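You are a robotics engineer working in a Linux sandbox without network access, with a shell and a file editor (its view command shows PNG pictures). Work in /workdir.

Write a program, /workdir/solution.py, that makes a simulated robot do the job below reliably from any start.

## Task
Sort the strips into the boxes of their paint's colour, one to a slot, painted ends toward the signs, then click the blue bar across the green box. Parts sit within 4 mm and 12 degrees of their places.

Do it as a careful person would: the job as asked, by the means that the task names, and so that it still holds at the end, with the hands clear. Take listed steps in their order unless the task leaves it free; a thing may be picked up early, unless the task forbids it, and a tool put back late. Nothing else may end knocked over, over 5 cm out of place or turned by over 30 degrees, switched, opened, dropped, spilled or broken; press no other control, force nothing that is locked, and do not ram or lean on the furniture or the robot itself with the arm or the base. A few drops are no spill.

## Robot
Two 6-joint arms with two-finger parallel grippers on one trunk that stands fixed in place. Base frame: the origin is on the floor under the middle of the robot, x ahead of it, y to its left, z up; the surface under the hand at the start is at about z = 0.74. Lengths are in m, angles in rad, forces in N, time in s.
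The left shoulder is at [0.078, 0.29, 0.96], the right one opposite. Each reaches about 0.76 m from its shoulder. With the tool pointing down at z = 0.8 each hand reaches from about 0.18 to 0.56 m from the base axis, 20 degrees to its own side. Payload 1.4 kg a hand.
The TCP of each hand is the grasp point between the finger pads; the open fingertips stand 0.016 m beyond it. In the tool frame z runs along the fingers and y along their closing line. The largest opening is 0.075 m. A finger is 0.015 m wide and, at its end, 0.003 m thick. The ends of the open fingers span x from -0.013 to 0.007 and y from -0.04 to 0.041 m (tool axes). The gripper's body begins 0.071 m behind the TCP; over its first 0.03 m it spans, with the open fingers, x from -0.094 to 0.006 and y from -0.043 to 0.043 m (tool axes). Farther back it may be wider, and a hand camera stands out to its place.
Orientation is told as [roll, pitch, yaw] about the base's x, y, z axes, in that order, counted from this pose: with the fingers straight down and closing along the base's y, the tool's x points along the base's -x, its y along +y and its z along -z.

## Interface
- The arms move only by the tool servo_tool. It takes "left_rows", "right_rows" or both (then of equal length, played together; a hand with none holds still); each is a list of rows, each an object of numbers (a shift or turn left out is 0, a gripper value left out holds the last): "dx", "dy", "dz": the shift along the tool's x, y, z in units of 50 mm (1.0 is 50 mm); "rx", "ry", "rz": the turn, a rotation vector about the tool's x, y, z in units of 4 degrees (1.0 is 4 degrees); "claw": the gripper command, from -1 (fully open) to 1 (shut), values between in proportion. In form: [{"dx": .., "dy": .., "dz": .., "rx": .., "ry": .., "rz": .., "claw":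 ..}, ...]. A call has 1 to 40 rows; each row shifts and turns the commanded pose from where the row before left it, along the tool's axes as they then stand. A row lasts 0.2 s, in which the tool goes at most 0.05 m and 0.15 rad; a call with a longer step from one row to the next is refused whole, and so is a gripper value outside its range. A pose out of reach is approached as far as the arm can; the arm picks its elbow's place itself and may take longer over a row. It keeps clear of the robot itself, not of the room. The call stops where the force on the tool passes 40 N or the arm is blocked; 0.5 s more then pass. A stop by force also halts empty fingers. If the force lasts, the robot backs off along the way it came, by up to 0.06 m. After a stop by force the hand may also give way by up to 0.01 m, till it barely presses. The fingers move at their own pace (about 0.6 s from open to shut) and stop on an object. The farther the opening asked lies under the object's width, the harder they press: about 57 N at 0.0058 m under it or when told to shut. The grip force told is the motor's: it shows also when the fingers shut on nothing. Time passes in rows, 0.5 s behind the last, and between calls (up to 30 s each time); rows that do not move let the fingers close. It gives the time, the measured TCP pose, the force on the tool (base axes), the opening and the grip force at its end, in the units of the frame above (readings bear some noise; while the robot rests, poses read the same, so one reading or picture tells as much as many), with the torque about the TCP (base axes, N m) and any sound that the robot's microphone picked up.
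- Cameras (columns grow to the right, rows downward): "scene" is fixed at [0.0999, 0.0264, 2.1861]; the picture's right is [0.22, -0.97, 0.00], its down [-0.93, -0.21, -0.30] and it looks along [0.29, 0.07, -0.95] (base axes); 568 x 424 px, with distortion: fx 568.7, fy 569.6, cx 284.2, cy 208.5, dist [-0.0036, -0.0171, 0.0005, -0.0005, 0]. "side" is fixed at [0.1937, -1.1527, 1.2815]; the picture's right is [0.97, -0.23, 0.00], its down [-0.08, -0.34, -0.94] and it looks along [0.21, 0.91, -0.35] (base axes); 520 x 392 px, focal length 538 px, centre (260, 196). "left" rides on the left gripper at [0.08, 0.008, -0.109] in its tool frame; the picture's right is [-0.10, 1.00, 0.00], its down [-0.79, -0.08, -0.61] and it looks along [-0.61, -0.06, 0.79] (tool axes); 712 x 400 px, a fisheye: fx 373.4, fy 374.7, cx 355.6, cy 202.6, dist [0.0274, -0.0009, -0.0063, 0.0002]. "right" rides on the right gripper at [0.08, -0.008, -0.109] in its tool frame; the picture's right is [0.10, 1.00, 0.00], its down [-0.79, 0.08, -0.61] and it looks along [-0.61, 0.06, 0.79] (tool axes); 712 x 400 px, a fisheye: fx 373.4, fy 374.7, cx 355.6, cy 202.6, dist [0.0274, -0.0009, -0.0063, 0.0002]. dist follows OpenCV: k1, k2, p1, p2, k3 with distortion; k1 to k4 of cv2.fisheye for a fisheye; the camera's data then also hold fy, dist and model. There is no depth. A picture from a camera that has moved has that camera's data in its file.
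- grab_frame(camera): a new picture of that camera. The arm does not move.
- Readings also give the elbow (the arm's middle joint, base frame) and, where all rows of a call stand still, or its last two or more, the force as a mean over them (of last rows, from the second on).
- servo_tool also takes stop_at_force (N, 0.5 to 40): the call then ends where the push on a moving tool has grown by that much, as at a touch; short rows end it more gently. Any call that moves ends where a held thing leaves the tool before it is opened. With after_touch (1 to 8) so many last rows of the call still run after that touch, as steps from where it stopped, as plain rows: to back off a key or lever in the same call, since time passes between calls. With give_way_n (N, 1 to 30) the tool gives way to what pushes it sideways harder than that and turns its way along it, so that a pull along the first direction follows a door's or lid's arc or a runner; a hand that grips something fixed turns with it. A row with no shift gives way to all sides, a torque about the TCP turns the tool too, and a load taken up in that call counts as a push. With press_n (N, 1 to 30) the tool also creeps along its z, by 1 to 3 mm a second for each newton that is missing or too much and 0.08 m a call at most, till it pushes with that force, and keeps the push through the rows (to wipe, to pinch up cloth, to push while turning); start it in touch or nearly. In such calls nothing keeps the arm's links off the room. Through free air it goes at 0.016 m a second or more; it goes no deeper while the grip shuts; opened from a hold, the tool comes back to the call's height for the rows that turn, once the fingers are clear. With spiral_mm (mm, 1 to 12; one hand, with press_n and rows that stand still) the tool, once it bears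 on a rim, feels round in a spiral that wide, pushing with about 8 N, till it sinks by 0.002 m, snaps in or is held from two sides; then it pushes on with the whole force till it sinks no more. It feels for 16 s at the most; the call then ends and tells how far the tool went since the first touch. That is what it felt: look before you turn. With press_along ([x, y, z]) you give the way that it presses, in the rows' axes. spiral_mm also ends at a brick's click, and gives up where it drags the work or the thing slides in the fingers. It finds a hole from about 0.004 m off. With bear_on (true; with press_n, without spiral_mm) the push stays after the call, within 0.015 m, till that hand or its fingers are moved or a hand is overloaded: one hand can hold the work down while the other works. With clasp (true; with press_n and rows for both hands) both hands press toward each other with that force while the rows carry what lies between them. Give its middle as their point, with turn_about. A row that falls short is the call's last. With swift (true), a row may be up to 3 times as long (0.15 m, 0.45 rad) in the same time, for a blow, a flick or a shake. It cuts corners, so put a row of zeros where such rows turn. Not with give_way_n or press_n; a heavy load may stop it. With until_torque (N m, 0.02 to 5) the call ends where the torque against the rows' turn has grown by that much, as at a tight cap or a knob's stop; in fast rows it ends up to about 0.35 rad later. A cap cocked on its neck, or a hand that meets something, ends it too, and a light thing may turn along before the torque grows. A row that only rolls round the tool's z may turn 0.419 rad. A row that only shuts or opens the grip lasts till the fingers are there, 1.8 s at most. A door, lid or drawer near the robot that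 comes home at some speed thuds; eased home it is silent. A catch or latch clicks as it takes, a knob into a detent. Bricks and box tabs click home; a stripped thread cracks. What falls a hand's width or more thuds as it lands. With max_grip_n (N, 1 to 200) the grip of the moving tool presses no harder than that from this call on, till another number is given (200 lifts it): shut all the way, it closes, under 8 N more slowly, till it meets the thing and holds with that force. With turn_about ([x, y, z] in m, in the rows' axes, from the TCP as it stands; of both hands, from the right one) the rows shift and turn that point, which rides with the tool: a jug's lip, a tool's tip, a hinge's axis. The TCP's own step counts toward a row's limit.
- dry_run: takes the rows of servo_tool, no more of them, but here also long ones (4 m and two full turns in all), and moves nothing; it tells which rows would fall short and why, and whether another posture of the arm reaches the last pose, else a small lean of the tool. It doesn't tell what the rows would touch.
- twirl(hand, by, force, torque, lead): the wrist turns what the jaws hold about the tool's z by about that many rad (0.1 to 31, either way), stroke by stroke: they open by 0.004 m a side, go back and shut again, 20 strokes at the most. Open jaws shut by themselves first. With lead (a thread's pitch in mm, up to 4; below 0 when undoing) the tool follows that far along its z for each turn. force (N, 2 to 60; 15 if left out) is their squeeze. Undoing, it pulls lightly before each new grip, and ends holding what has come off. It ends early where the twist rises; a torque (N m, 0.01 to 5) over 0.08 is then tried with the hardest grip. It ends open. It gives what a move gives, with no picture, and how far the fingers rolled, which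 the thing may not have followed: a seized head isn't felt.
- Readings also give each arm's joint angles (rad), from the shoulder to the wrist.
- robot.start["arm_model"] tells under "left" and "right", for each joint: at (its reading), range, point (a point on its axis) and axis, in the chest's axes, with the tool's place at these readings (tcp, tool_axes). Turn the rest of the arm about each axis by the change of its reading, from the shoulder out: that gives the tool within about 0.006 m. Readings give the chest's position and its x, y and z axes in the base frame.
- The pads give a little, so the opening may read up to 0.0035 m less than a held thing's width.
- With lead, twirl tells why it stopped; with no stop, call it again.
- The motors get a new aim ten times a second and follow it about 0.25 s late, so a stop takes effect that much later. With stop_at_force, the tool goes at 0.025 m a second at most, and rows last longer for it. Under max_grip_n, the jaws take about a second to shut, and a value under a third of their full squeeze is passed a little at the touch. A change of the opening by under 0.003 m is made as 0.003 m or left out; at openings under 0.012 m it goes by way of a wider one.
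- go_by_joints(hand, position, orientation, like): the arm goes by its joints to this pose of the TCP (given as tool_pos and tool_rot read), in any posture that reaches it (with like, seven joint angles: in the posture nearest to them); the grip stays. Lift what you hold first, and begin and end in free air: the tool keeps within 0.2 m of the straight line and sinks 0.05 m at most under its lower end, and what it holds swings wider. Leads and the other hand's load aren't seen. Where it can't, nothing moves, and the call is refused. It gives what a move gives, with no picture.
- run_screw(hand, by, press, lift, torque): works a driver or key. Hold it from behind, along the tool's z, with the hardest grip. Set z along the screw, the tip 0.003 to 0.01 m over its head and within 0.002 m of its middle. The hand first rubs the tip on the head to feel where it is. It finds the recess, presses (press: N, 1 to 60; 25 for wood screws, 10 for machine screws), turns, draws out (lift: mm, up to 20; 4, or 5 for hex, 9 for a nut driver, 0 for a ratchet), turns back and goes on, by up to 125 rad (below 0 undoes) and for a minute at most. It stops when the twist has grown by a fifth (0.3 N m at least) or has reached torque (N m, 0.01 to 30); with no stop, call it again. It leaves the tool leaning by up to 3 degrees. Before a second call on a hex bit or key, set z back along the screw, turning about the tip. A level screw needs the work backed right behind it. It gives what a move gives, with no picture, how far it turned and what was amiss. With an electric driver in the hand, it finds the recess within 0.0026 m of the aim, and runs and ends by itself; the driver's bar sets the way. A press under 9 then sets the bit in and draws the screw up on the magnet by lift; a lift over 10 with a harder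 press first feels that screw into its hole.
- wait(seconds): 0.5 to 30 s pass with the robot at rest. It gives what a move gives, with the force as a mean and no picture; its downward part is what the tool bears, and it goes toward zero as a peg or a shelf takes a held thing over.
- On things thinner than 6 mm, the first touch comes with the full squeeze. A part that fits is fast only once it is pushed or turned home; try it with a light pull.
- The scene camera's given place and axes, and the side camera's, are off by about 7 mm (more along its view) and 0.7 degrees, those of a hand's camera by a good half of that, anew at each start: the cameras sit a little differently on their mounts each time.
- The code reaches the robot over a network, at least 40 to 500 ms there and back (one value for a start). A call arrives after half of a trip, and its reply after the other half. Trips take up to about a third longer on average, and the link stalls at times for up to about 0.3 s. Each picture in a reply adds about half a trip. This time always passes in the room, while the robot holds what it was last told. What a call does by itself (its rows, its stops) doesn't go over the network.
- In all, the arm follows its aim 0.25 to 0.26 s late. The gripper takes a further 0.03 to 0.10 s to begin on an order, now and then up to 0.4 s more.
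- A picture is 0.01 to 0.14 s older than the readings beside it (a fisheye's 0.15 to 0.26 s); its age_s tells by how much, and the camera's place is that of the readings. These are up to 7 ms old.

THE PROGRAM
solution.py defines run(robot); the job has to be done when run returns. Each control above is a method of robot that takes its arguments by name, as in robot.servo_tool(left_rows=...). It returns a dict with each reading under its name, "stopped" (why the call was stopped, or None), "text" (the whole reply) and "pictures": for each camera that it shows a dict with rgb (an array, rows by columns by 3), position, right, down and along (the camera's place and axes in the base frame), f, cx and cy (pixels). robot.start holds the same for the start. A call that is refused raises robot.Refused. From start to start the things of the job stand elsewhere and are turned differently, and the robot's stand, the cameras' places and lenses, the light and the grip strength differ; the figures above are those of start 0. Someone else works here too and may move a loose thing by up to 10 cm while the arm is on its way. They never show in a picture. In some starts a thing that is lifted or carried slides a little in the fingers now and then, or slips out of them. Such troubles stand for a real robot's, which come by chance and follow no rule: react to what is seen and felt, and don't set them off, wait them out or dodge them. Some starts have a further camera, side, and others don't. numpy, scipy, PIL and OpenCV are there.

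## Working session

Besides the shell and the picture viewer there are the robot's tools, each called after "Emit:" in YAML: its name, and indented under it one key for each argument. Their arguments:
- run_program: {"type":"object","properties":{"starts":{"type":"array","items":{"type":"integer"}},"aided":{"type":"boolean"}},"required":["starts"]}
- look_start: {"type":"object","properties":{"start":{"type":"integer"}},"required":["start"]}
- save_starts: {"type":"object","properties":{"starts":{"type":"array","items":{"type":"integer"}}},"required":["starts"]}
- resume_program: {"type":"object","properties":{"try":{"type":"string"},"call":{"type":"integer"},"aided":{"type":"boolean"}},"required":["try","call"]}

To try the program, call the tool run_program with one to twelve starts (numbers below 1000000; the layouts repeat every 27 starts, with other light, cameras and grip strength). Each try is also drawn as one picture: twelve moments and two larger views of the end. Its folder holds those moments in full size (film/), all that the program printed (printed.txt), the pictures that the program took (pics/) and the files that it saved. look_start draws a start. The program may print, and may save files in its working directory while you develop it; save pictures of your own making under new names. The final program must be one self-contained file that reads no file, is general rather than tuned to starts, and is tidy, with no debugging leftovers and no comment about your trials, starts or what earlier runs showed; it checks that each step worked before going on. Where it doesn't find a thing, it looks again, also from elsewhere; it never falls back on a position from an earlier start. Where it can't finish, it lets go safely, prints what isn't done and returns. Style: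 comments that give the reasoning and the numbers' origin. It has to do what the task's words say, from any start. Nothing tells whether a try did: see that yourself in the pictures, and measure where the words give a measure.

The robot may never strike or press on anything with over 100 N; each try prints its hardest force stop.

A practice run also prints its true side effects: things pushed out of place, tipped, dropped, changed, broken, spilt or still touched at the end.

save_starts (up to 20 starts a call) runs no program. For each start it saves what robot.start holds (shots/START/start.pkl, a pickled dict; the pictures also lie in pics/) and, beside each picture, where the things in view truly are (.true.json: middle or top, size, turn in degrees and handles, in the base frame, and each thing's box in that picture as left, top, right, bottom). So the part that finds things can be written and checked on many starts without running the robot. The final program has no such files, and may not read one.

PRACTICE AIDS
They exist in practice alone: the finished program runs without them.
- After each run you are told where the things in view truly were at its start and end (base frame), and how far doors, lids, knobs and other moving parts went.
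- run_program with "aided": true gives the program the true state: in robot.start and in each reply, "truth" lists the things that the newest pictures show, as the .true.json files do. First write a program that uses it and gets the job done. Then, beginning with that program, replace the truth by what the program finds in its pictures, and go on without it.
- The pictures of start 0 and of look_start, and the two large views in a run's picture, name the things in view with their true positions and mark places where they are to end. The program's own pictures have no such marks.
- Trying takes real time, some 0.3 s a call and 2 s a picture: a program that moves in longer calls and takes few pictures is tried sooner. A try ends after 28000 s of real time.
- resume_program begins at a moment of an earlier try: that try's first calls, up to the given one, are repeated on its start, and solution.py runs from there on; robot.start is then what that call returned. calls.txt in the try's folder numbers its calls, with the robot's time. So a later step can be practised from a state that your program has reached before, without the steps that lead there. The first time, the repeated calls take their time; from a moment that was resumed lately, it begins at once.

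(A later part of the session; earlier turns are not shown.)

View /workdir/v/a.png

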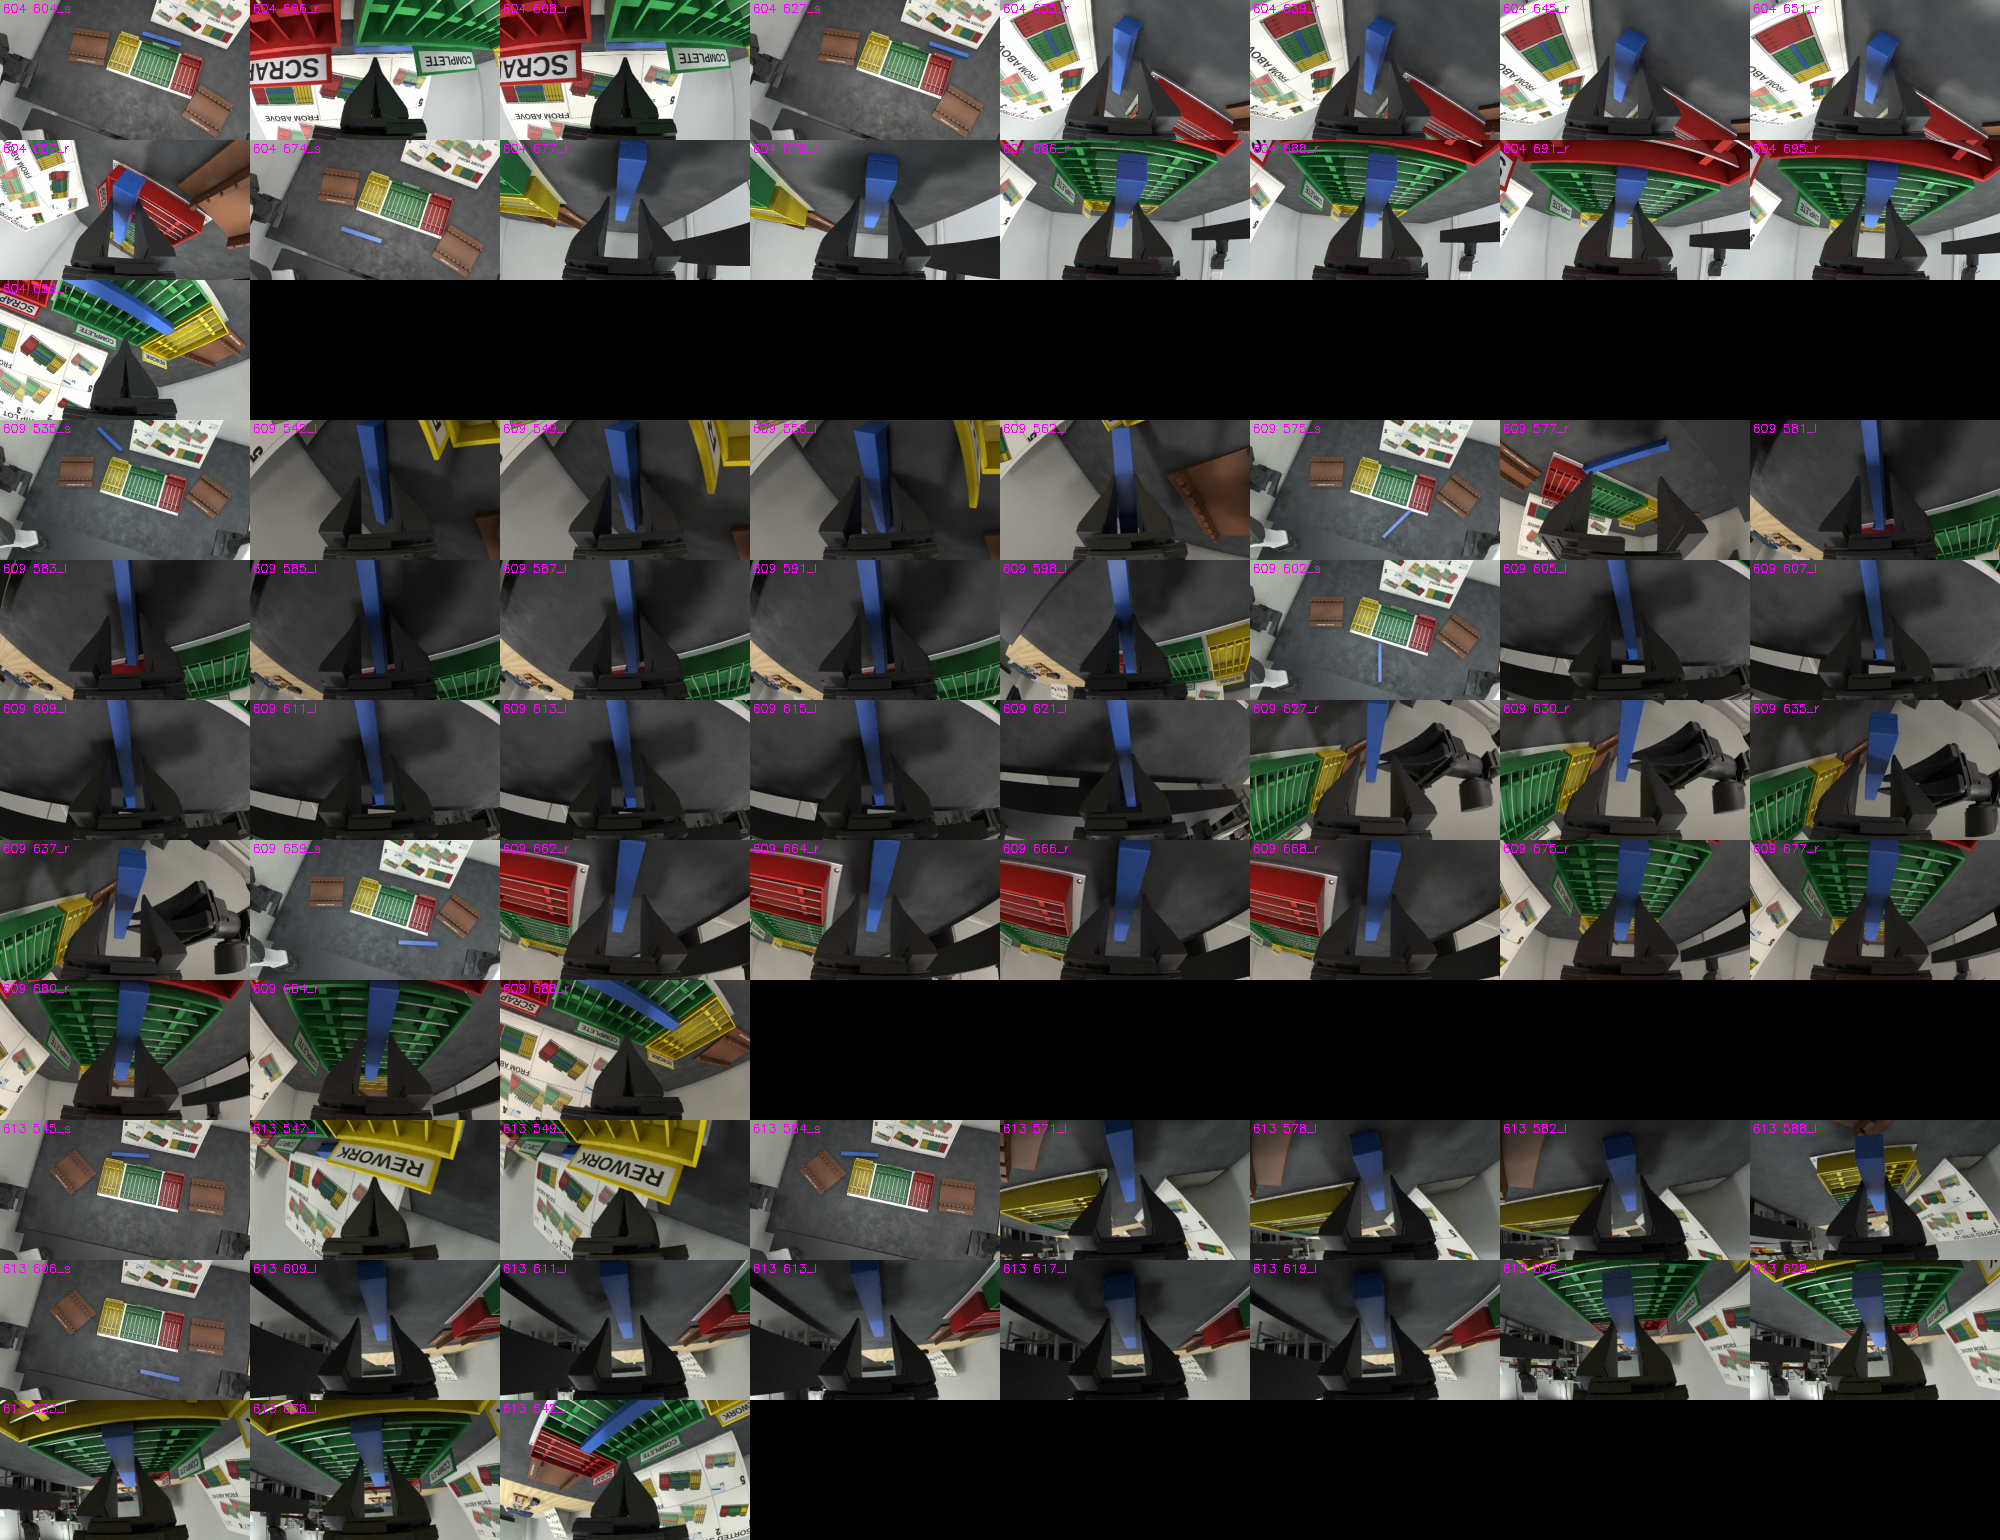

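View /workdir/v/b.png

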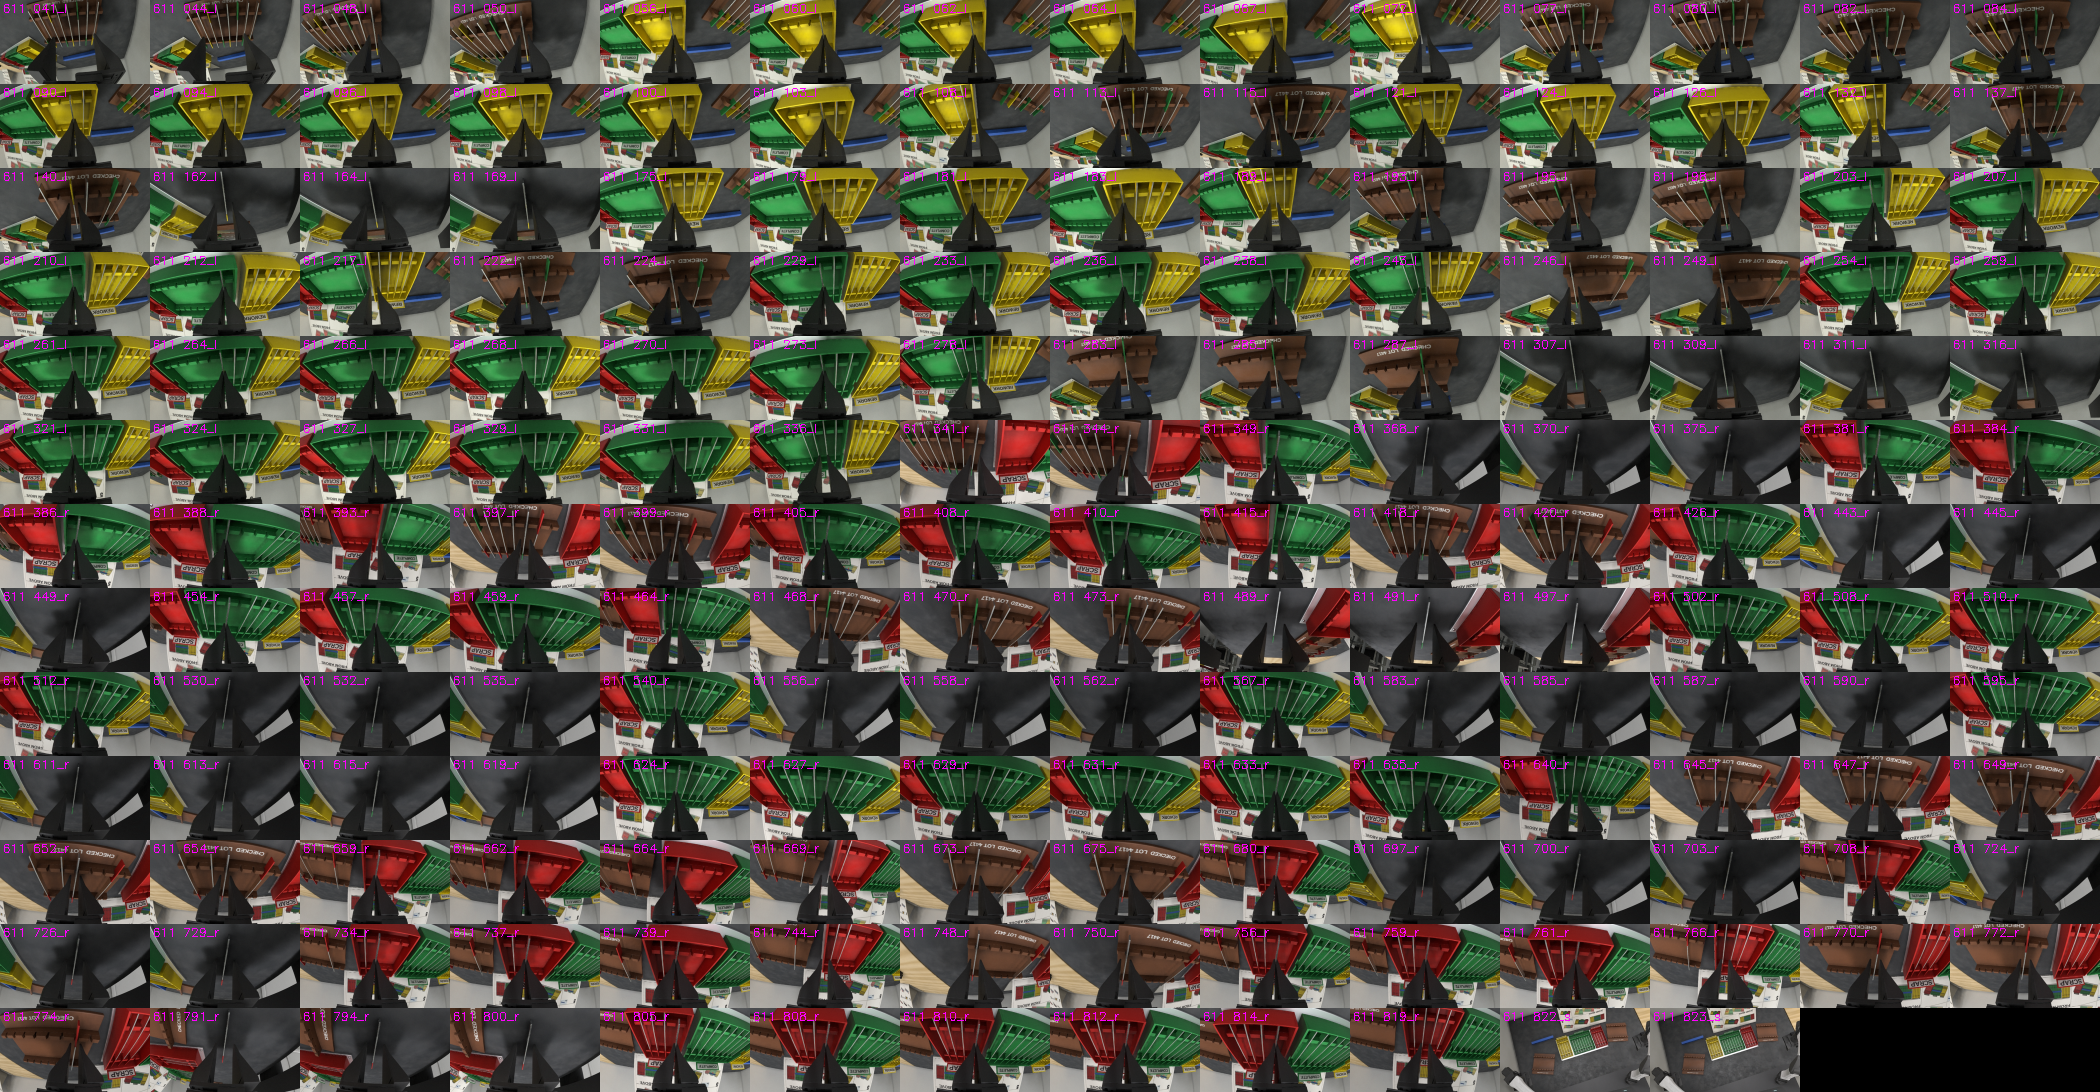

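```bash
cd /workdir && cmp solution.py old/final_063.py && echo same && wc -l solution.py && ls -d tries/* | tail -5; ls
```

```text
same
2037 solution.py
build.sh
dev
old
pics
runs
shots
solution.py
src
start0
tools.py
vls: cannot access 'tries/*': No such file or directory
```

```bash
cd /workdir && ls runs | tail -14; for d in runs/*063*609* runs/*063*611*; do echo "== $d"; ls $d; cat $d/printed.txt | tail -40; done
```

```text
062_start593
062_start597
063_start603
063_start604
063_start605
063_start606
063_start607
063_start608
063_start609
063_start610
063_start611
063_start612
063_start613
063_start624
== runs/063_start609
calls.txt
film
film.png
pics
printed.txt
solution.py
Done: 16 strips are in their slots and the bar has clicked in.
== runs/063_start611
calls.txt
film
film.png
pics
printed.txt
solution.py
Done: 16 strips are in their slots and the bar has clicked in.
```

Emit:
run_program:
  starts: [614,615,616,617,618,619,620,621,622,623,625,626]

```text
start 614: the program ran to its end; ended at 1028 s after 712 calls; force stops 0; side effects: none; picture: runs/064_start614/film.png
truly, at the start (base frame, m): yellow-tipped strip middle [0.479, 0.391, 0.766], turned -93.0 degrees; green-tipped strip middle [0.478, 0.369, 0.766], turned -93.0 degrees; green-tipped strip middle [0.477, 0.347, 0.766], turned 87.0 degrees; yellow-tipped strip middle [0.476, 0.325, 0.766], turned -93.0 degrees; green-tipped strip middle [0.475, 0.303, 0.766], turned -93.0 degrees; yellow-tipped strip middle [0.474, 0.281, 0.766], turned 87.0 degrees; yellow-tipped strip middle [0.473, 0.259, 0.766], turned -93.0 degrees; green-tipped strip middle [0.472, 0.237, 0.766], turned -93.0 degrees; green-tipped strip middle [0.507, -0.297, 0.766], turned -109.0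 degrees; red-tipped strip middle [0.5, -0.318, 0.766], turned 71.0 degrees; green-tipped strip middle [0.493, -0.339, 0.766], turned -109.0 degrees; green-tipped strip middle [0.486, -0.359, 0.766], turned -109.0 degrees; red-tipped strip middle [0.479, -0.38, 0.766], turned -109.0 degrees; red-tipped strip middle [0.471, -0.401, 0.766], turned -109.0 degrees; green-tipped strip middle [0.464, -0.422, 0.766], turned 71.0 degrees; red-tipped strip middle [0.457, -0.442, 0.766], turned -109.0 degrees
truly, at the end (base frame, m): yellow-tipped strip middle [0.561, 0.186, 0.766], turned -90.0 degrees; green-tipped strip middle [0.561, 0.067, 0.766], turned -90.0 degrees; green-tipped strip middle [0.559, 0.001, 0.766], turned -90.0 degrees; yellow-tipped strip middle [0.562, 0.164, 0.766], turned -90.0 degrees; green-tipped strip middle [0.559, 0.045, 0.766], turned -90.0 degrees; yellow-tipped strip middle [0.561, 0.12, 0.766], turned -90.0 degrees; yellow-tipped strip middle [0.56, 0.142, 0.766], turned -90.0 degrees; green-tipped strip middle [0.561, 0.023, 0.766], turned -90.0 degrees; green-tipped strip middle [0.559, -0.087, 0.766], turned -90.0 degrees; red-tipped strip middle [0.561, -0.14, 0.766], turned -90.0 degrees; green-tipped strip middle [0.561, -0.065, 0.766], turned -90.0 degrees; green-tipped strip middle [0.56, -0.043, 0.766], turned -90.0 degrees; red-tipped strip middle [0.56, -0.206, 0.766], turned -90.0 degrees; red-tipped strip middle [0.56, -0.184, 0.766], turned -90.0 degrees; green-tipped strip middle [0.561, -0.021, 0.766], turned -90.0 degrees; red-tipped strip middle [0.561, -0.162, 0.766], turned -90.0 degrees
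Done: 16 strips are in their slots and the bar has clicked in.

start 615: the program ran to its end; ended at 1028 s after 713 calls; force stops 0; side effects: none; picture: runs/064_start615/film.png
truly, at the start (base frame, m): yellow-tipped strip middle [0.455, 0.54, 0.766], turned -58.0 degrees; green-tipped strip middle [0.466, 0.521, 0.766], turned -58.0 degrees; green-tipped strip middle [0.478, 0.503, 0.766], turned 122.0 degrees; yellow-tipped strip middle [0.489, 0.484, 0.766], turned -58.0 degrees; green-tipped strip middle [0.501, 0.465, 0.766], turned -58.0 degrees; yellow-tipped strip middle [0.512, 0.447, 0.766], turned 122.0 degrees; yellow-tipped strip middle [0.524, 0.428, 0.766], turned -58.0 degrees; green-tipped strip middle [0.535, 0.409, 0.766], turned -58.0 degrees; green-tipped strip middle [0.455, -0.202, 0.766], turned -53.0 degrees; red-tipped strip middle [0.468, -0.22, 0.766], turned 127.0 degrees; green-tipped strip middle [0.481, -0.237, 0.766], turned -53.0 degrees; green-tipped strip middle [0.495, -0.255, 0.766], turned -53.0 degrees; red-tipped strip middle [0.508, -0.273, 0.766], turned -53.0 degrees; red-tipped strip middle [0.521, -0.29, 0.766], turned -53.0 degrees; green-tipped strip middle [0.534, -0.308, 0.766], turned 127.0 degrees; red-tipped strip middle [0.547, -0.325, 0.766], turned -53.0 degrees
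truly, at the end (base frame, m): yellow-tipped strip middle [0.51, 0.286, 0.766], turned -90.0 degrees; green-tipped strip middle [0.512, 0.167, 0.766], turned -90.0 degrees; green-tipped strip middle [0.509, 0.101, 0.766], turned -90.0 degrees; yellow-tipped strip middle [0.512, 0.264, 0.766], turned -90.0 degrees; green-tipped strip middle [0.509, 0.145, 0.766], turned -90.0 degrees; yellow-tipped strip middle [0.511, 0.22, 0.766], turned -90.0 degrees; yellow-tipped strip middle [0.511, 0.242, 0.766], turned -90.0 degrees; green-tipped strip middle [0.51, 0.123, 0.766], turned -90.0 degrees; green-tipped strip middle [0.51, 0.013, 0.766], turned -90.0 degrees; red-tipped strip middle [0.51, -0.04, 0.766], turned -90.0 degrees; green-tipped strip middle [0.51, 0.035, 0.766], turned -90.0 degrees; green-tipped strip middle [0.51, 0.057, 0.766], turned -90.0 degrees; red-tipped strip middle [0.51, -0.106, 0.766], turned -90.0 degrees; red-tipped strip middle [0.511, -0.084, 0.766], turned -90.0 degrees; green-tipped strip middle [0.51, 0.079, 0.766], turned -90.0 degrees; red-tipped strip middle [0.511, -0.062, 0.766], turned -90.0 degrees
Done: 16 strips are in their slots and the bar has clicked in.

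start 616: the program ran to its end; ended at 996 s after 650 calls; force stops 0; side effects: none; picture: runs/064_start616/film.png
truly, at the start (base frame, m): yellow-tipped strip middle [0.408, 0.544, 0.766], turned -83.0 degrees; green-tipped strip middle [0.411, 0.522, 0.766], turned -83.0 degrees; green-tipped strip middle [0.414, 0.5, 0.766], turned 97.0 degrees; yellow-tipped strip middle [0.417, 0.478, 0.766], turned -83.0 degrees; green-tipped strip middle [0.42, 0.456, 0.766], turned -83.0 degrees; yellow-tipped strip middle [0.422, 0.434, 0.766], turned 97.0 degrees; yellow-tipped strip middle [0.425, 0.413, 0.766], turned -83.0 degrees; green-tipped strip middle [0.428, 0.391, 0.766], turned -83.0 degrees; green-tipped strip middle [0.506, -0.182, 0.766], turned -86.0 degrees; red-tipped strip middle [0.507, -0.204, 0.766], turned 94.0 degrees; green-tipped strip middle [0.509, -0.226, 0.766], turned -86.0 degrees; green-tipped strip middle [0.511, -0.248, 0.766], turned -86.0 degrees; red-tipped strip middle [0.512, -0.27, 0.766], turned -86.0 degrees; red-tipped strip middle [0.514, -0.292, 0.766], turned -86.0 degrees; green-tipped strip middle [0.516, -0.314, 0.766], turned 94.0 degrees; red-tipped strip middle [0.517, -0.336, 0.766], turned -86.0 degrees
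truly, at the end (base frame, m): yellow-tipped strip middle [0.51, 0.286, 0.766], turned -90.0 degrees; green-tipped strip middle [0.51, 0.167, 0.766], turned -90.0 degrees; green-tipped strip middle [0.511, 0.101, 0.766], turned -90.0 degrees; yellow-tipped strip middle [0.51, 0.264, 0.766], turned -90.0 degrees; green-tipped strip middle [0.511, 0.145, 0.766], turned -90.0 degrees; yellow-tipped strip middle [0.511, 0.22, 0.766], turned -90.0 degrees; yellow-tipped strip middle [0.511, 0.242, 0.766], turned -90.0 degrees; green-tipped strip middle [0.511, 0.123, 0.766], turned -90.0 degrees; green-tipped strip middle [0.511, 0.013, 0.766], turned -90.0 degrees; red-tipped strip middle [0.511, -0.04, 0.766], turned -90.0 degrees; green-tipped strip middle [0.509, 0.035, 0.766], turned -90.0 degrees; green-tipped strip middle [0.511, 0.057, 0.766], turned -90.0 degrees; red-tipped strip middle [0.51, -0.106, 0.766], turned -90.0 degrees; red-tipped strip middle [0.511, -0.084, 0.766], turned -90.0 degrees; green-tipped strip middle [0.511, 0.079, 0.766], turned -90.0 degrees; red-tipped strip middle [0.509, -0.062, 0.766], turned -90.0 degrees
Done: 16 strips are in their slots and the bar has clicked in.

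start 617: the program ran to its end; ended at 907 s after 617 calls; force stops 0; side effects: none; picture: runs/064_start617/film.png
truly, at the start (base frame, m): yellow-tipped strip middle [0.545, 0.395, 0.766], turned -70.0 degrees; green-tipped strip middle [0.552, 0.374, 0.766], turned -70.0 degrees; green-tipped strip middle [0.56, 0.353, 0.766], turned 110.0 degrees; yellow-tipped strip middle [0.567, 0.333, 0.766], turned -70.0 degrees; green-tipped strip middle [0.575, 0.312, 0.766], turned -70.0 degrees; yellow-tipped strip middle [0.582, 0.291, 0.766], turned 110.0 degrees; yellow-tipped strip middle [0.59, 0.271, 0.766], turned -70.0 degrees; green-tipped strip middle [0.597, 0.25, 0.766], turned -70.0 degrees; green-tipped strip middle [0.595, -0.341, 0.766], turned -113.0 degrees; red-tipped strip middle [0.586, -0.361, 0.766], turned 67.0 degrees; green-tipped strip middle [0.577, -0.382, 0.766], turned -113.0 degrees; green-tipped strip middle [0.569, -0.402, 0.766], turned -113.0 degrees; red-tipped strip middle [0.56, -0.422, 0.766], turned -113.0 degrees; red-tipped strip middle [0.551, -0.442, 0.766], turned -113.0 degrees; green-tipped strip middle [0.542, -0.462, 0.766], turned 67.0 degrees; red-tipped strip middle [0.534, -0.483, 0.766], turned -113.0 degrees
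truly, at the end (base frame, m): yellow-tipped strip middle [0.61, 0.135, 0.766], turned -90.0 degrees; green-tipped strip middle [0.609, 0.017, 0.766], turned -90.0 degrees; green-tipped strip middle [0.611, -0.049, 0.766], turned -90.0 degrees; yellow-tipped strip middle [0.609, 0.114, 0.766], turned -90.0 degrees; green-tipped strip middle [0.609, -0.005, 0.766], turned -90.0 degrees; yellow-tipped strip middle [0.611, 0.07, 0.766], turned -90.0 degrees; yellow-tipped strip middle [0.61, 0.092, 0.766], turned -90.0 degrees; green-tipped strip middle [0.61, -0.028, 0.766], turned -90.0 degrees; green-tipped strip middle [0.609, -0.137, 0.766], turned -90.0 degrees; red-tipped strip middle [0.611, -0.19, 0.766], turned -90.0 degrees; green-tipped strip middle [0.609, -0.115, 0.766], turned -90.0 degrees; green-tipped strip middle [0.611, -0.093, 0.766], turned -90.0 degrees; red-tipped strip middle [0.611, -0.256, 0.766], turned -90.0 degrees; red-tipped strip middle [0.609, -0.234, 0.766], turned -90.0 degrees; green-tipped strip middle [0.611, -0.071, 0.766], turned -90.0 degrees; red-tipped strip middle [0.611, -0.212, 0.766], turned -90.0 degrees
Done: 16 strips are in their slots and the bar has clicked in.

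start 618: the program ran to its end; ended at 953 s after 615 calls; force stops 0; side effects: none; picture: runs/064_start618/film.png
truly, at the start (base frame, m): yellow-tipped strip middle [0.476, 0.41, 0.766], turned -101.0 degrees; green-tipped strip middle [0.472, 0.388, 0.766], turned -101.0 degrees; green-tipped strip middle [0.468, 0.367, 0.766], turned 79.0 degrees; yellow-tipped strip middle [0.464, 0.345, 0.766], turned -101.0 degrees; green-tipped strip middle [0.459, 0.324, 0.766], turned -101.0 degrees; yellow-tipped strip middle [0.455, 0.302, 0.766], turned 79.0 degrees; yellow-tipped strip middle [0.451, 0.28, 0.766], turned -101.0 degrees; green-tipped strip middle [0.447, 0.259, 0.766], turned -101.0 degrees; green-tipped strip middle [0.562, -0.289, 0.766], turned -77.0 degrees; red-tipped strip middle [0.567, -0.31, 0.766], turned 103.0 degrees; green-tipped strip middle [0.572, -0.331, 0.766], turned -77.0 degrees; green-tipped strip middle [0.578, -0.353, 0.766], turned -77.0 degrees; red-tipped strip middle [0.583, -0.374, 0.766], turned -77.0 degrees; red-tipped strip middle [0.588, -0.396, 0.766], turned -77.0 degrees; green-tipped strip middle [0.593, -0.417, 0.766], turned 103.0 degrees; red-tipped strip middle [0.598, -0.438, 0.766], turned -77.0 degrees
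truly, at the end (base frame, m): yellow-tipped strip middle [0.51, 0.186, 0.766], turned -90.0 degrees; green-tipped strip middle [0.51, 0.067, 0.766], turned -90.0 degrees; green-tipped strip middle [0.511, 0.0, 0.766], turned -90.0 degrees; yellow-tipped strip middle [0.509, 0.164, 0.766], turned -90.0 degrees; green-tipped strip middle [0.511, 0.044, 0.766], turned -90.0 degrees; yellow-tipped strip middle [0.512, 0.12, 0.766], turned -90.0 degrees; yellow-tipped strip middle [0.511, 0.142, 0.766], turned -90.0 degrees; green-tipped strip middle [0.511, 0.023, 0.766], turned -90.0 degrees; green-tipped strip middle [0.511, -0.087, 0.766], turned -90.0 degrees; red-tipped strip middle [0.51, -0.14, 0.766], turned -90.0 degrees; green-tipped strip middle [0.511, -0.065, 0.766], turned -90.0 degrees; green-tipped strip middle [0.509, -0.044, 0.766], turned -90.0 degrees; red-tipped strip middle [0.509, -0.206, 0.766], turned -90.0 degrees; red-tipped strip middle [0.509, -0.184, 0.766], turned -90.0 degrees; green-tipped strip middle [0.511, -0.021, 0.766], turned -90.0 degrees; red-tipped strip middle [0.509, -0.162, 0.766], turned -90.0 degrees
Done: 16 strips are in their slots and the bar has clicked in.

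start 619: the program ran to its end; ended at 983 s after 739 calls; force stops 0; side effects: none; picture: runs/064_start619/film.png
truly, at the start (base frame, m): yellow-tipped strip middle [0.551, 0.519, 0.766], turned -102.0 degrees; green-tipped strip middle [0.546, 0.497, 0.766], turned -102.0 degrees; green-tipped strip middle [0.541, 0.476, 0.766], turned 78.0 degrees; yellow-tipped strip middle [0.536, 0.454, 0.766], turned -102.0 degrees; green-tipped strip middle [0.532, 0.433, 0.766], turned -102.0 degrees; yellow-tipped strip middle [0.527, 0.411, 0.766], turned 78.0 degrees; yellow-tipped strip middle [0.522, 0.39, 0.766], turned -102.0 degrees; green-tipped strip middle [0.517, 0.368, 0.766], turned -102.0 degrees; green-tipped strip middle [0.537, -0.221, 0.766], turned -86.0 degrees; red-tipped strip middle [0.539, -0.243, 0.766], turned 94.0 degrees; green-tipped strip middle [0.54, -0.265, 0.766], turned -86.0 degrees; green-tipped strip middle [0.542, -0.287, 0.766], turned -86.0 degrees; red-tipped strip middle [0.543, -0.309, 0.766], turned -86.0 degrees; red-tipped strip middle [0.545, -0.331, 0.766], turned -86.0 degrees; green-tipped strip middle [0.546, -0.353, 0.766], turned 94.0 degrees; red-tipped strip middle [0.548, -0.375, 0.766], turned -86.0 degrees
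truly, at the end (base frame, m): yellow-tipped strip middle [0.561, 0.286, 0.766], turned -90.0 degrees; green-tipped strip middle [0.561, 0.167, 0.766], turned -90.0 degrees; green-tipped strip middle [0.561, 0.101, 0.766], turned -90.0 degrees; yellow-tipped strip middle [0.561, 0.264, 0.766], turned -90.0 degrees; green-tipped strip middle [0.56, 0.145, 0.766], turned -90.0 degrees; yellow-tipped strip middle [0.561, 0.22, 0.766], turned -90.0 degrees; yellow-tipped strip middle [0.561, 0.242, 0.766], turned -90.0 degrees; green-tipped strip middle [0.559, 0.123, 0.766], turned -90.0 degrees; green-tipped strip middle [0.56, 0.013, 0.766], turned -90.0 degrees; red-tipped strip middle [0.561, -0.04, 0.766], turned -90.0 degrees; green-tipped strip middle [0.561, 0.035, 0.766], turned -90.0 degrees; green-tipped strip middle [0.56, 0.057, 0.766], turned -90.0 degrees; red-tipped strip middle [0.56, -0.106, 0.766], turned -90.0 degrees; red-tipped strip middle [0.559, -0.084, 0.766], turned -90.0 degrees; green-tipped strip middle [0.56, 0.079, 0.766], turned -90.0 degrees; red-tipped strip middle [0.559, -0.062, 0.766], turned -90.0 degrees
Done: 16 strips are in their slots and the bar has clicked in.

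start 620: the program ran to its end; ended at 1049 s after 622 calls; force stops 0; side effects: none; picture: runs/064_start620/film.png
truly, at the start (base frame, m): yellow-tipped strip middle [0.454, 0.52, 0.766], turned -84.0 degrees; green-tipped strip middle [0.456, 0.498, 0.766], turned -84.0 degrees; green-tipped strip middle [0.458, 0.476, 0.766], turned 96.0 degrees; yellow-tipped strip middle [0.46, 0.454, 0.766], turned -84.0 degrees; green-tipped strip middle [0.463, 0.433, 0.766], turned -84.0 degrees; yellow-tipped strip middle [0.465, 0.411, 0.766], turned 96.0 degrees; yellow-tipped strip middle [0.467, 0.389, 0.766], turned -84.0 degrees; green-tipped strip middle [0.469, 0.367, 0.766], turned -84.0 degrees; green-tipped strip middle [0.477, -0.19, 0.766], turned -92.0 degrees; red-tipped strip middle [0.476, -0.212, 0.766], turned 88.0 degrees; green-tipped strip middle [0.475, -0.234, 0.766], turned -92.0 degrees; green-tipped strip middle [0.474, -0.256, 0.766], turned -92.0 degrees; red-tipped strip middle [0.474, -0.278, 0.766], turned -92.0 degrees; red-tipped strip middle [0.473, -0.3, 0.766], turned -92.0 degrees; green-tipped strip middle [0.472, -0.322, 0.766], turned 88.0 degrees; red-tipped strip middle [0.471, -0.344, 0.766], turned -92.0 degrees
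truly, at the end (base frame, m): yellow-tipped strip middle [0.511, 0.286, 0.766], turned -90.0 degrees; green-tipped strip middle [0.511, 0.167, 0.766], turned -90.0 degrees; green-tipped strip middle [0.511, 0.101, 0.766], turned -90.0 degrees; yellow-tipped strip middle [0.511, 0.264, 0.766], turned -90.0 degrees; green-tipped strip middle [0.511, 0.145, 0.766], turned -90.0 degrees; yellow-tipped strip middle [0.509, 0.22, 0.766], turned -90.0 degrees; yellow-tipped strip middle [0.511, 0.242, 0.766], turned -90.0 degrees; green-tipped strip middle [0.511, 0.123, 0.766], turned -90.0 degrees; green-tipped strip middle [0.51, 0.013, 0.766], turned -90.0 degrees; red-tipped strip middle [0.511, -0.04, 0.766], turned -90.0 degrees; green-tipped strip middle [0.509, 0.035, 0.766], turned -90.0 degrees; green-tipped strip middle [0.509, 0.057, 0.766], turned -90.0 degrees; red-tipped strip middle [0.509, -0.106, 0.766], turned -90.0 degrees; red-tipped strip middle [0.511, -0.084, 0.766], turned -90.0 degrees; green-tipped strip middle [0.51, 0.079, 0.766], turned -90.0 degrees; red-tipped strip middle [0.509, -0.062, 0.766], turned -90.0 degrees
Done: 16 strips are in their slots and the bar has clicked in.

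start 621: the program ran to its end; ended at 953 s after 605 calls; force stops 0; side effects: none; picture: runs/064_start621/film.png
truly, at the start (base frame, m): yellow-tipped strip middle [0.5, 0.486, 0.766], turned -108.0 degrees; green-tipped strip middle [0.493, 0.465, 0.766], turned -108.0 degrees; green-tipped strip middle [0.487, 0.444, 0.766], turned 72.0 degrees; yellow-tipped strip middle [0.48, 0.423, 0.766], turned -108.0 degrees; green-tipped strip middle [0.473, 0.402, 0.766], turned -108.0 degrees; yellow-tipped strip middle [0.466, 0.381, 0.766], turned 72.0 degrees; yellow-tipped strip middle [0.46, 0.36, 0.766], turned -108.0 degrees; green-tipped strip middle [0.453, 0.339, 0.766], turned -108.0 degrees; green-tipped strip middle [0.389, -0.206, 0.766], turned -96.0 degrees; red-tipped strip middle [0.386, -0.228, 0.766], turned 84.0 degrees; green-tipped strip middle [0.384, -0.25, 0.766], turned -96.0 degrees; green-tipped strip middle [0.382, -0.271, 0.766], turned -96.0 degrees; red-tipped strip middle [0.38, -0.293, 0.766], turned -96.0 degrees; red-tipped strip middle [0.378, -0.315, 0.766], turned -96.0 degrees; green-tipped strip middle [0.376, -0.337, 0.766], turned 84.0 degrees; red-tipped strip middle [0.373, -0.359, 0.766], turned -96.0 degrees
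truly, at the end (base frame, m): yellow-tipped strip middle [0.511, 0.235, 0.766], turned -90.0 degrees; green-tipped strip middle [0.512, 0.116, 0.766], turned -90.0 degrees; green-tipped strip middle [0.511, 0.05, 0.766], turned -90.0 degrees; yellow-tipped strip middle [0.511, 0.214, 0.766], turned -90.0 degrees; green-tipped strip middle [0.509, 0.095, 0.766], turned -90.0 degrees; yellow-tipped strip middle [0.509, 0.17, 0.766], turned -90.0 degrees; yellow-tipped strip middle [0.509, 0.192, 0.766], turned -90.0 degrees; green-tipped strip middle [0.511, 0.073, 0.766], turned -90.0 degrees; green-tipped strip middle [0.511, -0.037, 0.766], turned -90.0 degrees; red-tipped strip middle [0.509, -0.09, 0.766], turned -90.0 degrees; green-tipped strip middle [0.51, -0.015, 0.766], turned -90.0 degrees; green-tipped strip middle [0.511, 0.007, 0.766], turned -90.0 degrees; red-tipped strip middle [0.509, -0.156, 0.766], turned -90.0 degrees; red-tipped strip middle [0.511, -0.134, 0.766], turned -90.0 degrees; green-tipped strip middle [0.511, 0.029, 0.766], turned -90.0 degrees; red-tipped strip middle [0.51, -0.112, 0.766], turned -90.0 degrees
Done: 16 strips are in their slots and the bar has clicked in.

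start 622: the program ran to its end; ended at 1150 s after 708 calls; force stops 0; side effects: none; picture: runs/064_start622/film.png
truly, at the start (base frame, m): yellow-tipped strip middle [0.458, 0.58, 0.766], turned -66.0 degrees; green-tipped strip middle [0.467, 0.56, 0.766], turned -66.0 degrees; green-tipped strip middle [0.476, 0.539, 0.766], turned 114.0 degrees; yellow-tipped strip middle [0.485, 0.519, 0.766], turned -66.0 degrees; green-tipped strip middle [0.494, 0.499, 0.766], turned -66.0 degrees; yellow-tipped strip middle [0.503, 0.479, 0.766], turned 114.0 degrees; yellow-tipped strip middle [0.512, 0.459, 0.766], turned -66.0 degrees; green-tipped strip middle [0.521, 0.439, 0.766], turned -66.0 degrees; green-tipped strip middle [0.547, -0.145, 0.766], turned -81.0 degrees; red-tipped strip middle [0.55, -0.167, 0.766], turned 99.0 degrees; green-tipped strip middle [0.554, -0.188, 0.766], turned -81.0 degrees; green-tipped strip middle [0.557, -0.21, 0.766], turned -81.0 degrees; red-tipped strip middle [0.561, -0.232, 0.766], turned -81.0 degrees; red-tipped strip middle [0.565, -0.253, 0.766], turned -81.0 degrees; green-tipped strip middle [0.568, -0.275, 0.766], turned 99.0 degrees; red-tipped strip middle [0.572, -0.297, 0.766], turned -81.0 degrees
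truly, at the end (base frame, m): yellow-tipped strip middle [0.559, 0.336, 0.766], turned -90.0 degrees; green-tipped strip middle [0.562, 0.217, 0.766], turned -90.0 degrees; green-tipped strip middle [0.56, 0.151, 0.766], turned -90.0 degrees; yellow-tipped strip middle [0.56, 0.314, 0.766], turned -90.0 degrees; green-tipped strip middle [0.561, 0.195, 0.766], turned -90.0 degrees; yellow-tipped strip middle [0.561, 0.27, 0.766], turned -90.0 degrees; yellow-tipped strip middle [0.562, 0.292, 0.766], turned -90.0 degrees; green-tipped strip middle [0.56, 0.173, 0.766], turned -90.0 degrees; green-tipped strip middle [0.561, 0.063, 0.766], turned -90.0 degrees; red-tipped strip middle [0.561, 0.01, 0.766], turned -90.0 degrees; green-tipped strip middle [0.561, 0.085, 0.766], turned -90.0 degrees; green-tipped strip middle [0.561, 0.107, 0.766], turned -90.0 degrees; red-tipped strip middle [0.56, -0.056, 0.766], turned -90.0 degrees; red-tipped strip middle [0.56, -0.034, 0.766], turned -90.0 degrees; green-tipped strip middle [0.561, 0.129, 0.766], turned -90.0 degrees; red-tipped strip middle [0.561, -0.012, 0.766], turned -90.0 degrees
Done: 16 strips are in their slots and the bar has clicked in.

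start 623: the program ran to its end; ended at 936 s after 658 calls; force stops 0; side effects: none; picture: runs/064_start623/film.png
truly, at the start (base frame, m): yellow-tipped strip middle [0.394, 0.449, 0.766], turned -70.0 degrees; green-tipped strip middle [0.402, 0.428, 0.766], turned -70.0 degrees; green-tipped strip middle [0.409, 0.407, 0.766], turned 110.0 degrees; yellow-tipped strip middle [0.416, 0.387, 0.766], turned -70.0 degrees; green-tipped strip middle [0.424, 0.366, 0.766], turned -70.0 degrees; yellow-tipped strip middle [0.431, 0.345, 0.766], turned 110.0 degrees; yellow-tipped strip middle [0.439, 0.325, 0.766], turned -70.0 degrees; green-tipped strip middle [0.446, 0.304, 0.766], turned -70.0 degrees; green-tipped strip middle [0.488, -0.242, 0.766], turned -82.0 degrees; red-tipped strip middle [0.491, -0.263, 0.766], turned 98.0 degrees; green-tipped strip middle [0.494, -0.285, 0.766], turned -82.0 degrees; green-tipped strip middle [0.497, -0.307, 0.766], turned -82.0 degrees; red-tipped strip middle [0.5, -0.329, 0.766], turned -82.0 degrees; red-tipped strip middle [0.503, -0.35, 0.766], turned -82.0 degrees; green-tipped strip middle [0.506, -0.372, 0.766], turned 98.0 degrees; red-tipped strip middle [0.509, -0.394, 0.766], turned -82.0 degrees
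truly, at the end (base frame, m): yellow-tipped strip middle [0.51, 0.236, 0.766], turned -90.0 degrees; green-tipped strip middle [0.509, 0.117, 0.766], turned -90.0 degrees; green-tipped strip middle [0.511, 0.051, 0.766], turned -90.0 degrees; yellow-tipped strip middle [0.511, 0.214, 0.766], turned -90.0 degrees; green-tipped strip middle [0.511, 0.095, 0.766], turned -90.0 degrees; yellow-tipped strip middle [0.511, 0.17, 0.766], turned -90.0 degrees; yellow-tipped strip middle [0.511, 0.192, 0.766], turned -90.0 degrees; green-tipped strip middle [0.511, 0.073, 0.766], turned -90.0 degrees; green-tipped strip middle [0.511, -0.037, 0.766], turned -90.0 degrees; red-tipped strip middle [0.511, -0.09, 0.766], turned -90.0 degrees; green-tipped strip middle [0.511, -0.015, 0.766], turned -90.0 degrees; green-tipped strip middle [0.511, 0.007, 0.766], turned -90.0 degrees; red-tipped strip middle [0.511, -0.156, 0.766], turned -90.0 degrees; red-tipped strip middle [0.511, -0.134, 0.766], turned -90.0 degrees; green-tipped strip middle [0.511, 0.029, 0.766], turned -90.0 degrees; red-tipped strip middle [0.511, -0.112, 0.766], turned -90.0 degrees
Done: 16 strips are in their slots and the bar has clicked in.

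start 625: the program ran to its end; ended at 1150 s after 650 calls; force stops 0; side effects: none; picture: runs/064_start625/film.png
truly, at the start (base frame, m): yellow-tipped strip middle [0.502, 0.466, 0.766], turned -85.0 degrees; green-tipped strip middle [0.504, 0.444, 0.766], turned -85.0 degrees; green-tipped strip middle [0.505, 0.423, 0.766], turned 95.0 degrees; yellow-tipped strip middle [0.507, 0.401, 0.766], turned -85.0 degrees; green-tipped strip middle [0.509, 0.379, 0.766], turned -85.0 degrees; yellow-tipped strip middle [0.511, 0.357, 0.766], turned 95.0 degrees; yellow-tipped strip middle [0.513, 0.335, 0.766], turned -85.0 degrees; green-tipped strip middle [0.515, 0.313, 0.766], turned -85.0 degrees; green-tipped strip middle [0.431, -0.243, 0.766], turned -88.0 degrees; red-tipped strip middle [0.431, -0.265, 0.766], turned 92.0 degrees; green-tipped strip middle [0.432, -0.287, 0.766], turned -88.0 degrees; green-tipped strip middle [0.433, -0.309, 0.766], turned -88.0 degrees; red-tipped strip middle [0.434, -0.331, 0.766], turned -88.0 degrees; red-tipped strip middle [0.435, -0.353, 0.766], turned -88.0 degrees; green-tipped strip middle [0.436, -0.375, 0.766], turned 92.0 degrees; red-tipped strip middle [0.437, -0.397, 0.766], turned -88.0 degrees
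truly, at the end (base frame, m): yellow-tipped strip middle [0.511, 0.236, 0.766], turned -90.0 degrees; green-tipped strip middle [0.511, 0.117, 0.766], turned -90.0 degrees; green-tipped strip middle [0.511, 0.051, 0.766], turned -90.0 degrees; yellow-tipped strip middle [0.512, 0.213, 0.766], turned -90.0 degrees; green-tipped strip middle [0.51, 0.095, 0.766], turned -90.0 degrees; yellow-tipped strip middle [0.511, 0.17, 0.766], turned -90.0 degrees; yellow-tipped strip middle [0.511, 0.192, 0.766], turned -90.0 degrees; green-tipped strip middle [0.51, 0.073, 0.766], turned -90.0 degrees; green-tipped strip middle [0.509, -0.037, 0.766], turned -90.0 degrees; red-tipped strip middle [0.511, -0.09, 0.766], turned -90.0 degrees; green-tipped strip middle [0.509, -0.015, 0.766], turned -90.0 degrees; green-tipped strip middle [0.511, 0.007, 0.766], turned -90.0 degrees; red-tipped strip middle [0.51, -0.156, 0.766], turned -90.0 degrees; red-tipped strip middle [0.51, -0.134, 0.766], turned -90.0 degrees; green-tipped strip middle [0.509, 0.029, 0.766], turned -90.0 degrees; red-tipped strip middle [0.51, -0.112, 0.766], turned -90.0 degrees
Done: 16 strips are in their slots and the bar has clicked in.

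start 626: the program ran to its end; ended at 1020 s after 704 calls; force stops 0; side effects: none; picture: runs/064_start626/film.png
truly, at the start (base frame, m): yellow-tipped strip middle [0.423, 0.553, 0.766], turned -82.0 degrees; green-tipped strip middle [0.426, 0.531, 0.766], turned -82.0 degrees; green-tipped strip middle [0.429, 0.51, 0.766], turned 98.0 degrees; yellow-tipped strip middle [0.432, 0.488, 0.766], turned -82.0 degrees; green-tipped strip middle [0.435, 0.466, 0.766], turned -82.0 degrees; yellow-tipped strip middle [0.438, 0.444, 0.766], turned 98.0 degrees; yellow-tipped strip middle [0.441, 0.422, 0.766], turned -82.0 degrees; green-tipped strip middle [0.444, 0.401, 0.766], turned -82.0 degrees; green-tipped strip middle [0.479, -0.212, 0.766], turned -72.0 degrees; red-tipped strip middle [0.486, -0.233, 0.766], turned 108.0 degrees; green-tipped strip middle [0.493, -0.254, 0.766], turned -72.0 degrees; green-tipped strip middle [0.5, -0.275, 0.766], turned -72.0 degrees; red-tipped strip middle [0.506, -0.296, 0.766], turned -72.0 degrees; red-tipped strip middle [0.513, -0.317, 0.766], turned -72.0 degrees; green-tipped strip middle [0.52, -0.338, 0.766], turned 108.0 degrees; red-tipped strip middle [0.527, -0.359, 0.766], turned -72.0 degrees
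truly, at the end (base frame, m): yellow-tipped strip middle [0.51, 0.286, 0.766], turned -90.0 degrees; green-tipped strip middle [0.51, 0.167, 0.766], turned -90.0 degrees; green-tipped strip middle [0.511, 0.101, 0.766], turned -90.0 degrees; yellow-tipped strip middle [0.511, 0.263, 0.766], turned -90.0 degrees; green-tipped strip middle [0.51, 0.145, 0.766], turned -90.0 degrees; yellow-tipped strip middle [0.512, 0.22, 0.766], turned -90.0 degrees; yellow-tipped strip middle [0.509, 0.242, 0.766], turned -90.0 degrees; green-tipped strip middle [0.509, 0.123, 0.766], turned -90.0 degrees; green-tipped strip middle [0.51, 0.013, 0.766], turned -90.0 degrees; red-tipped strip middle [0.511, -0.04, 0.766], turned -90.0 degrees; green-tipped strip middle [0.51, 0.035, 0.766], turned -90.0 degrees; green-tipped strip middle [0.51, 0.057, 0.766], turned -90.0 degrees; red-tipped strip middle [0.51, -0.106, 0.766], turned -90.0 degrees; red-tipped strip middle [0.51, -0.084, 0.766], turned -90.0 degrees; green-tipped strip middle [0.51, 0.079, 0.766], turned -90.0 degrees; red-tipped strip middle [0.511, -0.062, 0.766], turned -90.0 degrees
Done: 16 strips are in their slots and the bar has clicked in.
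```

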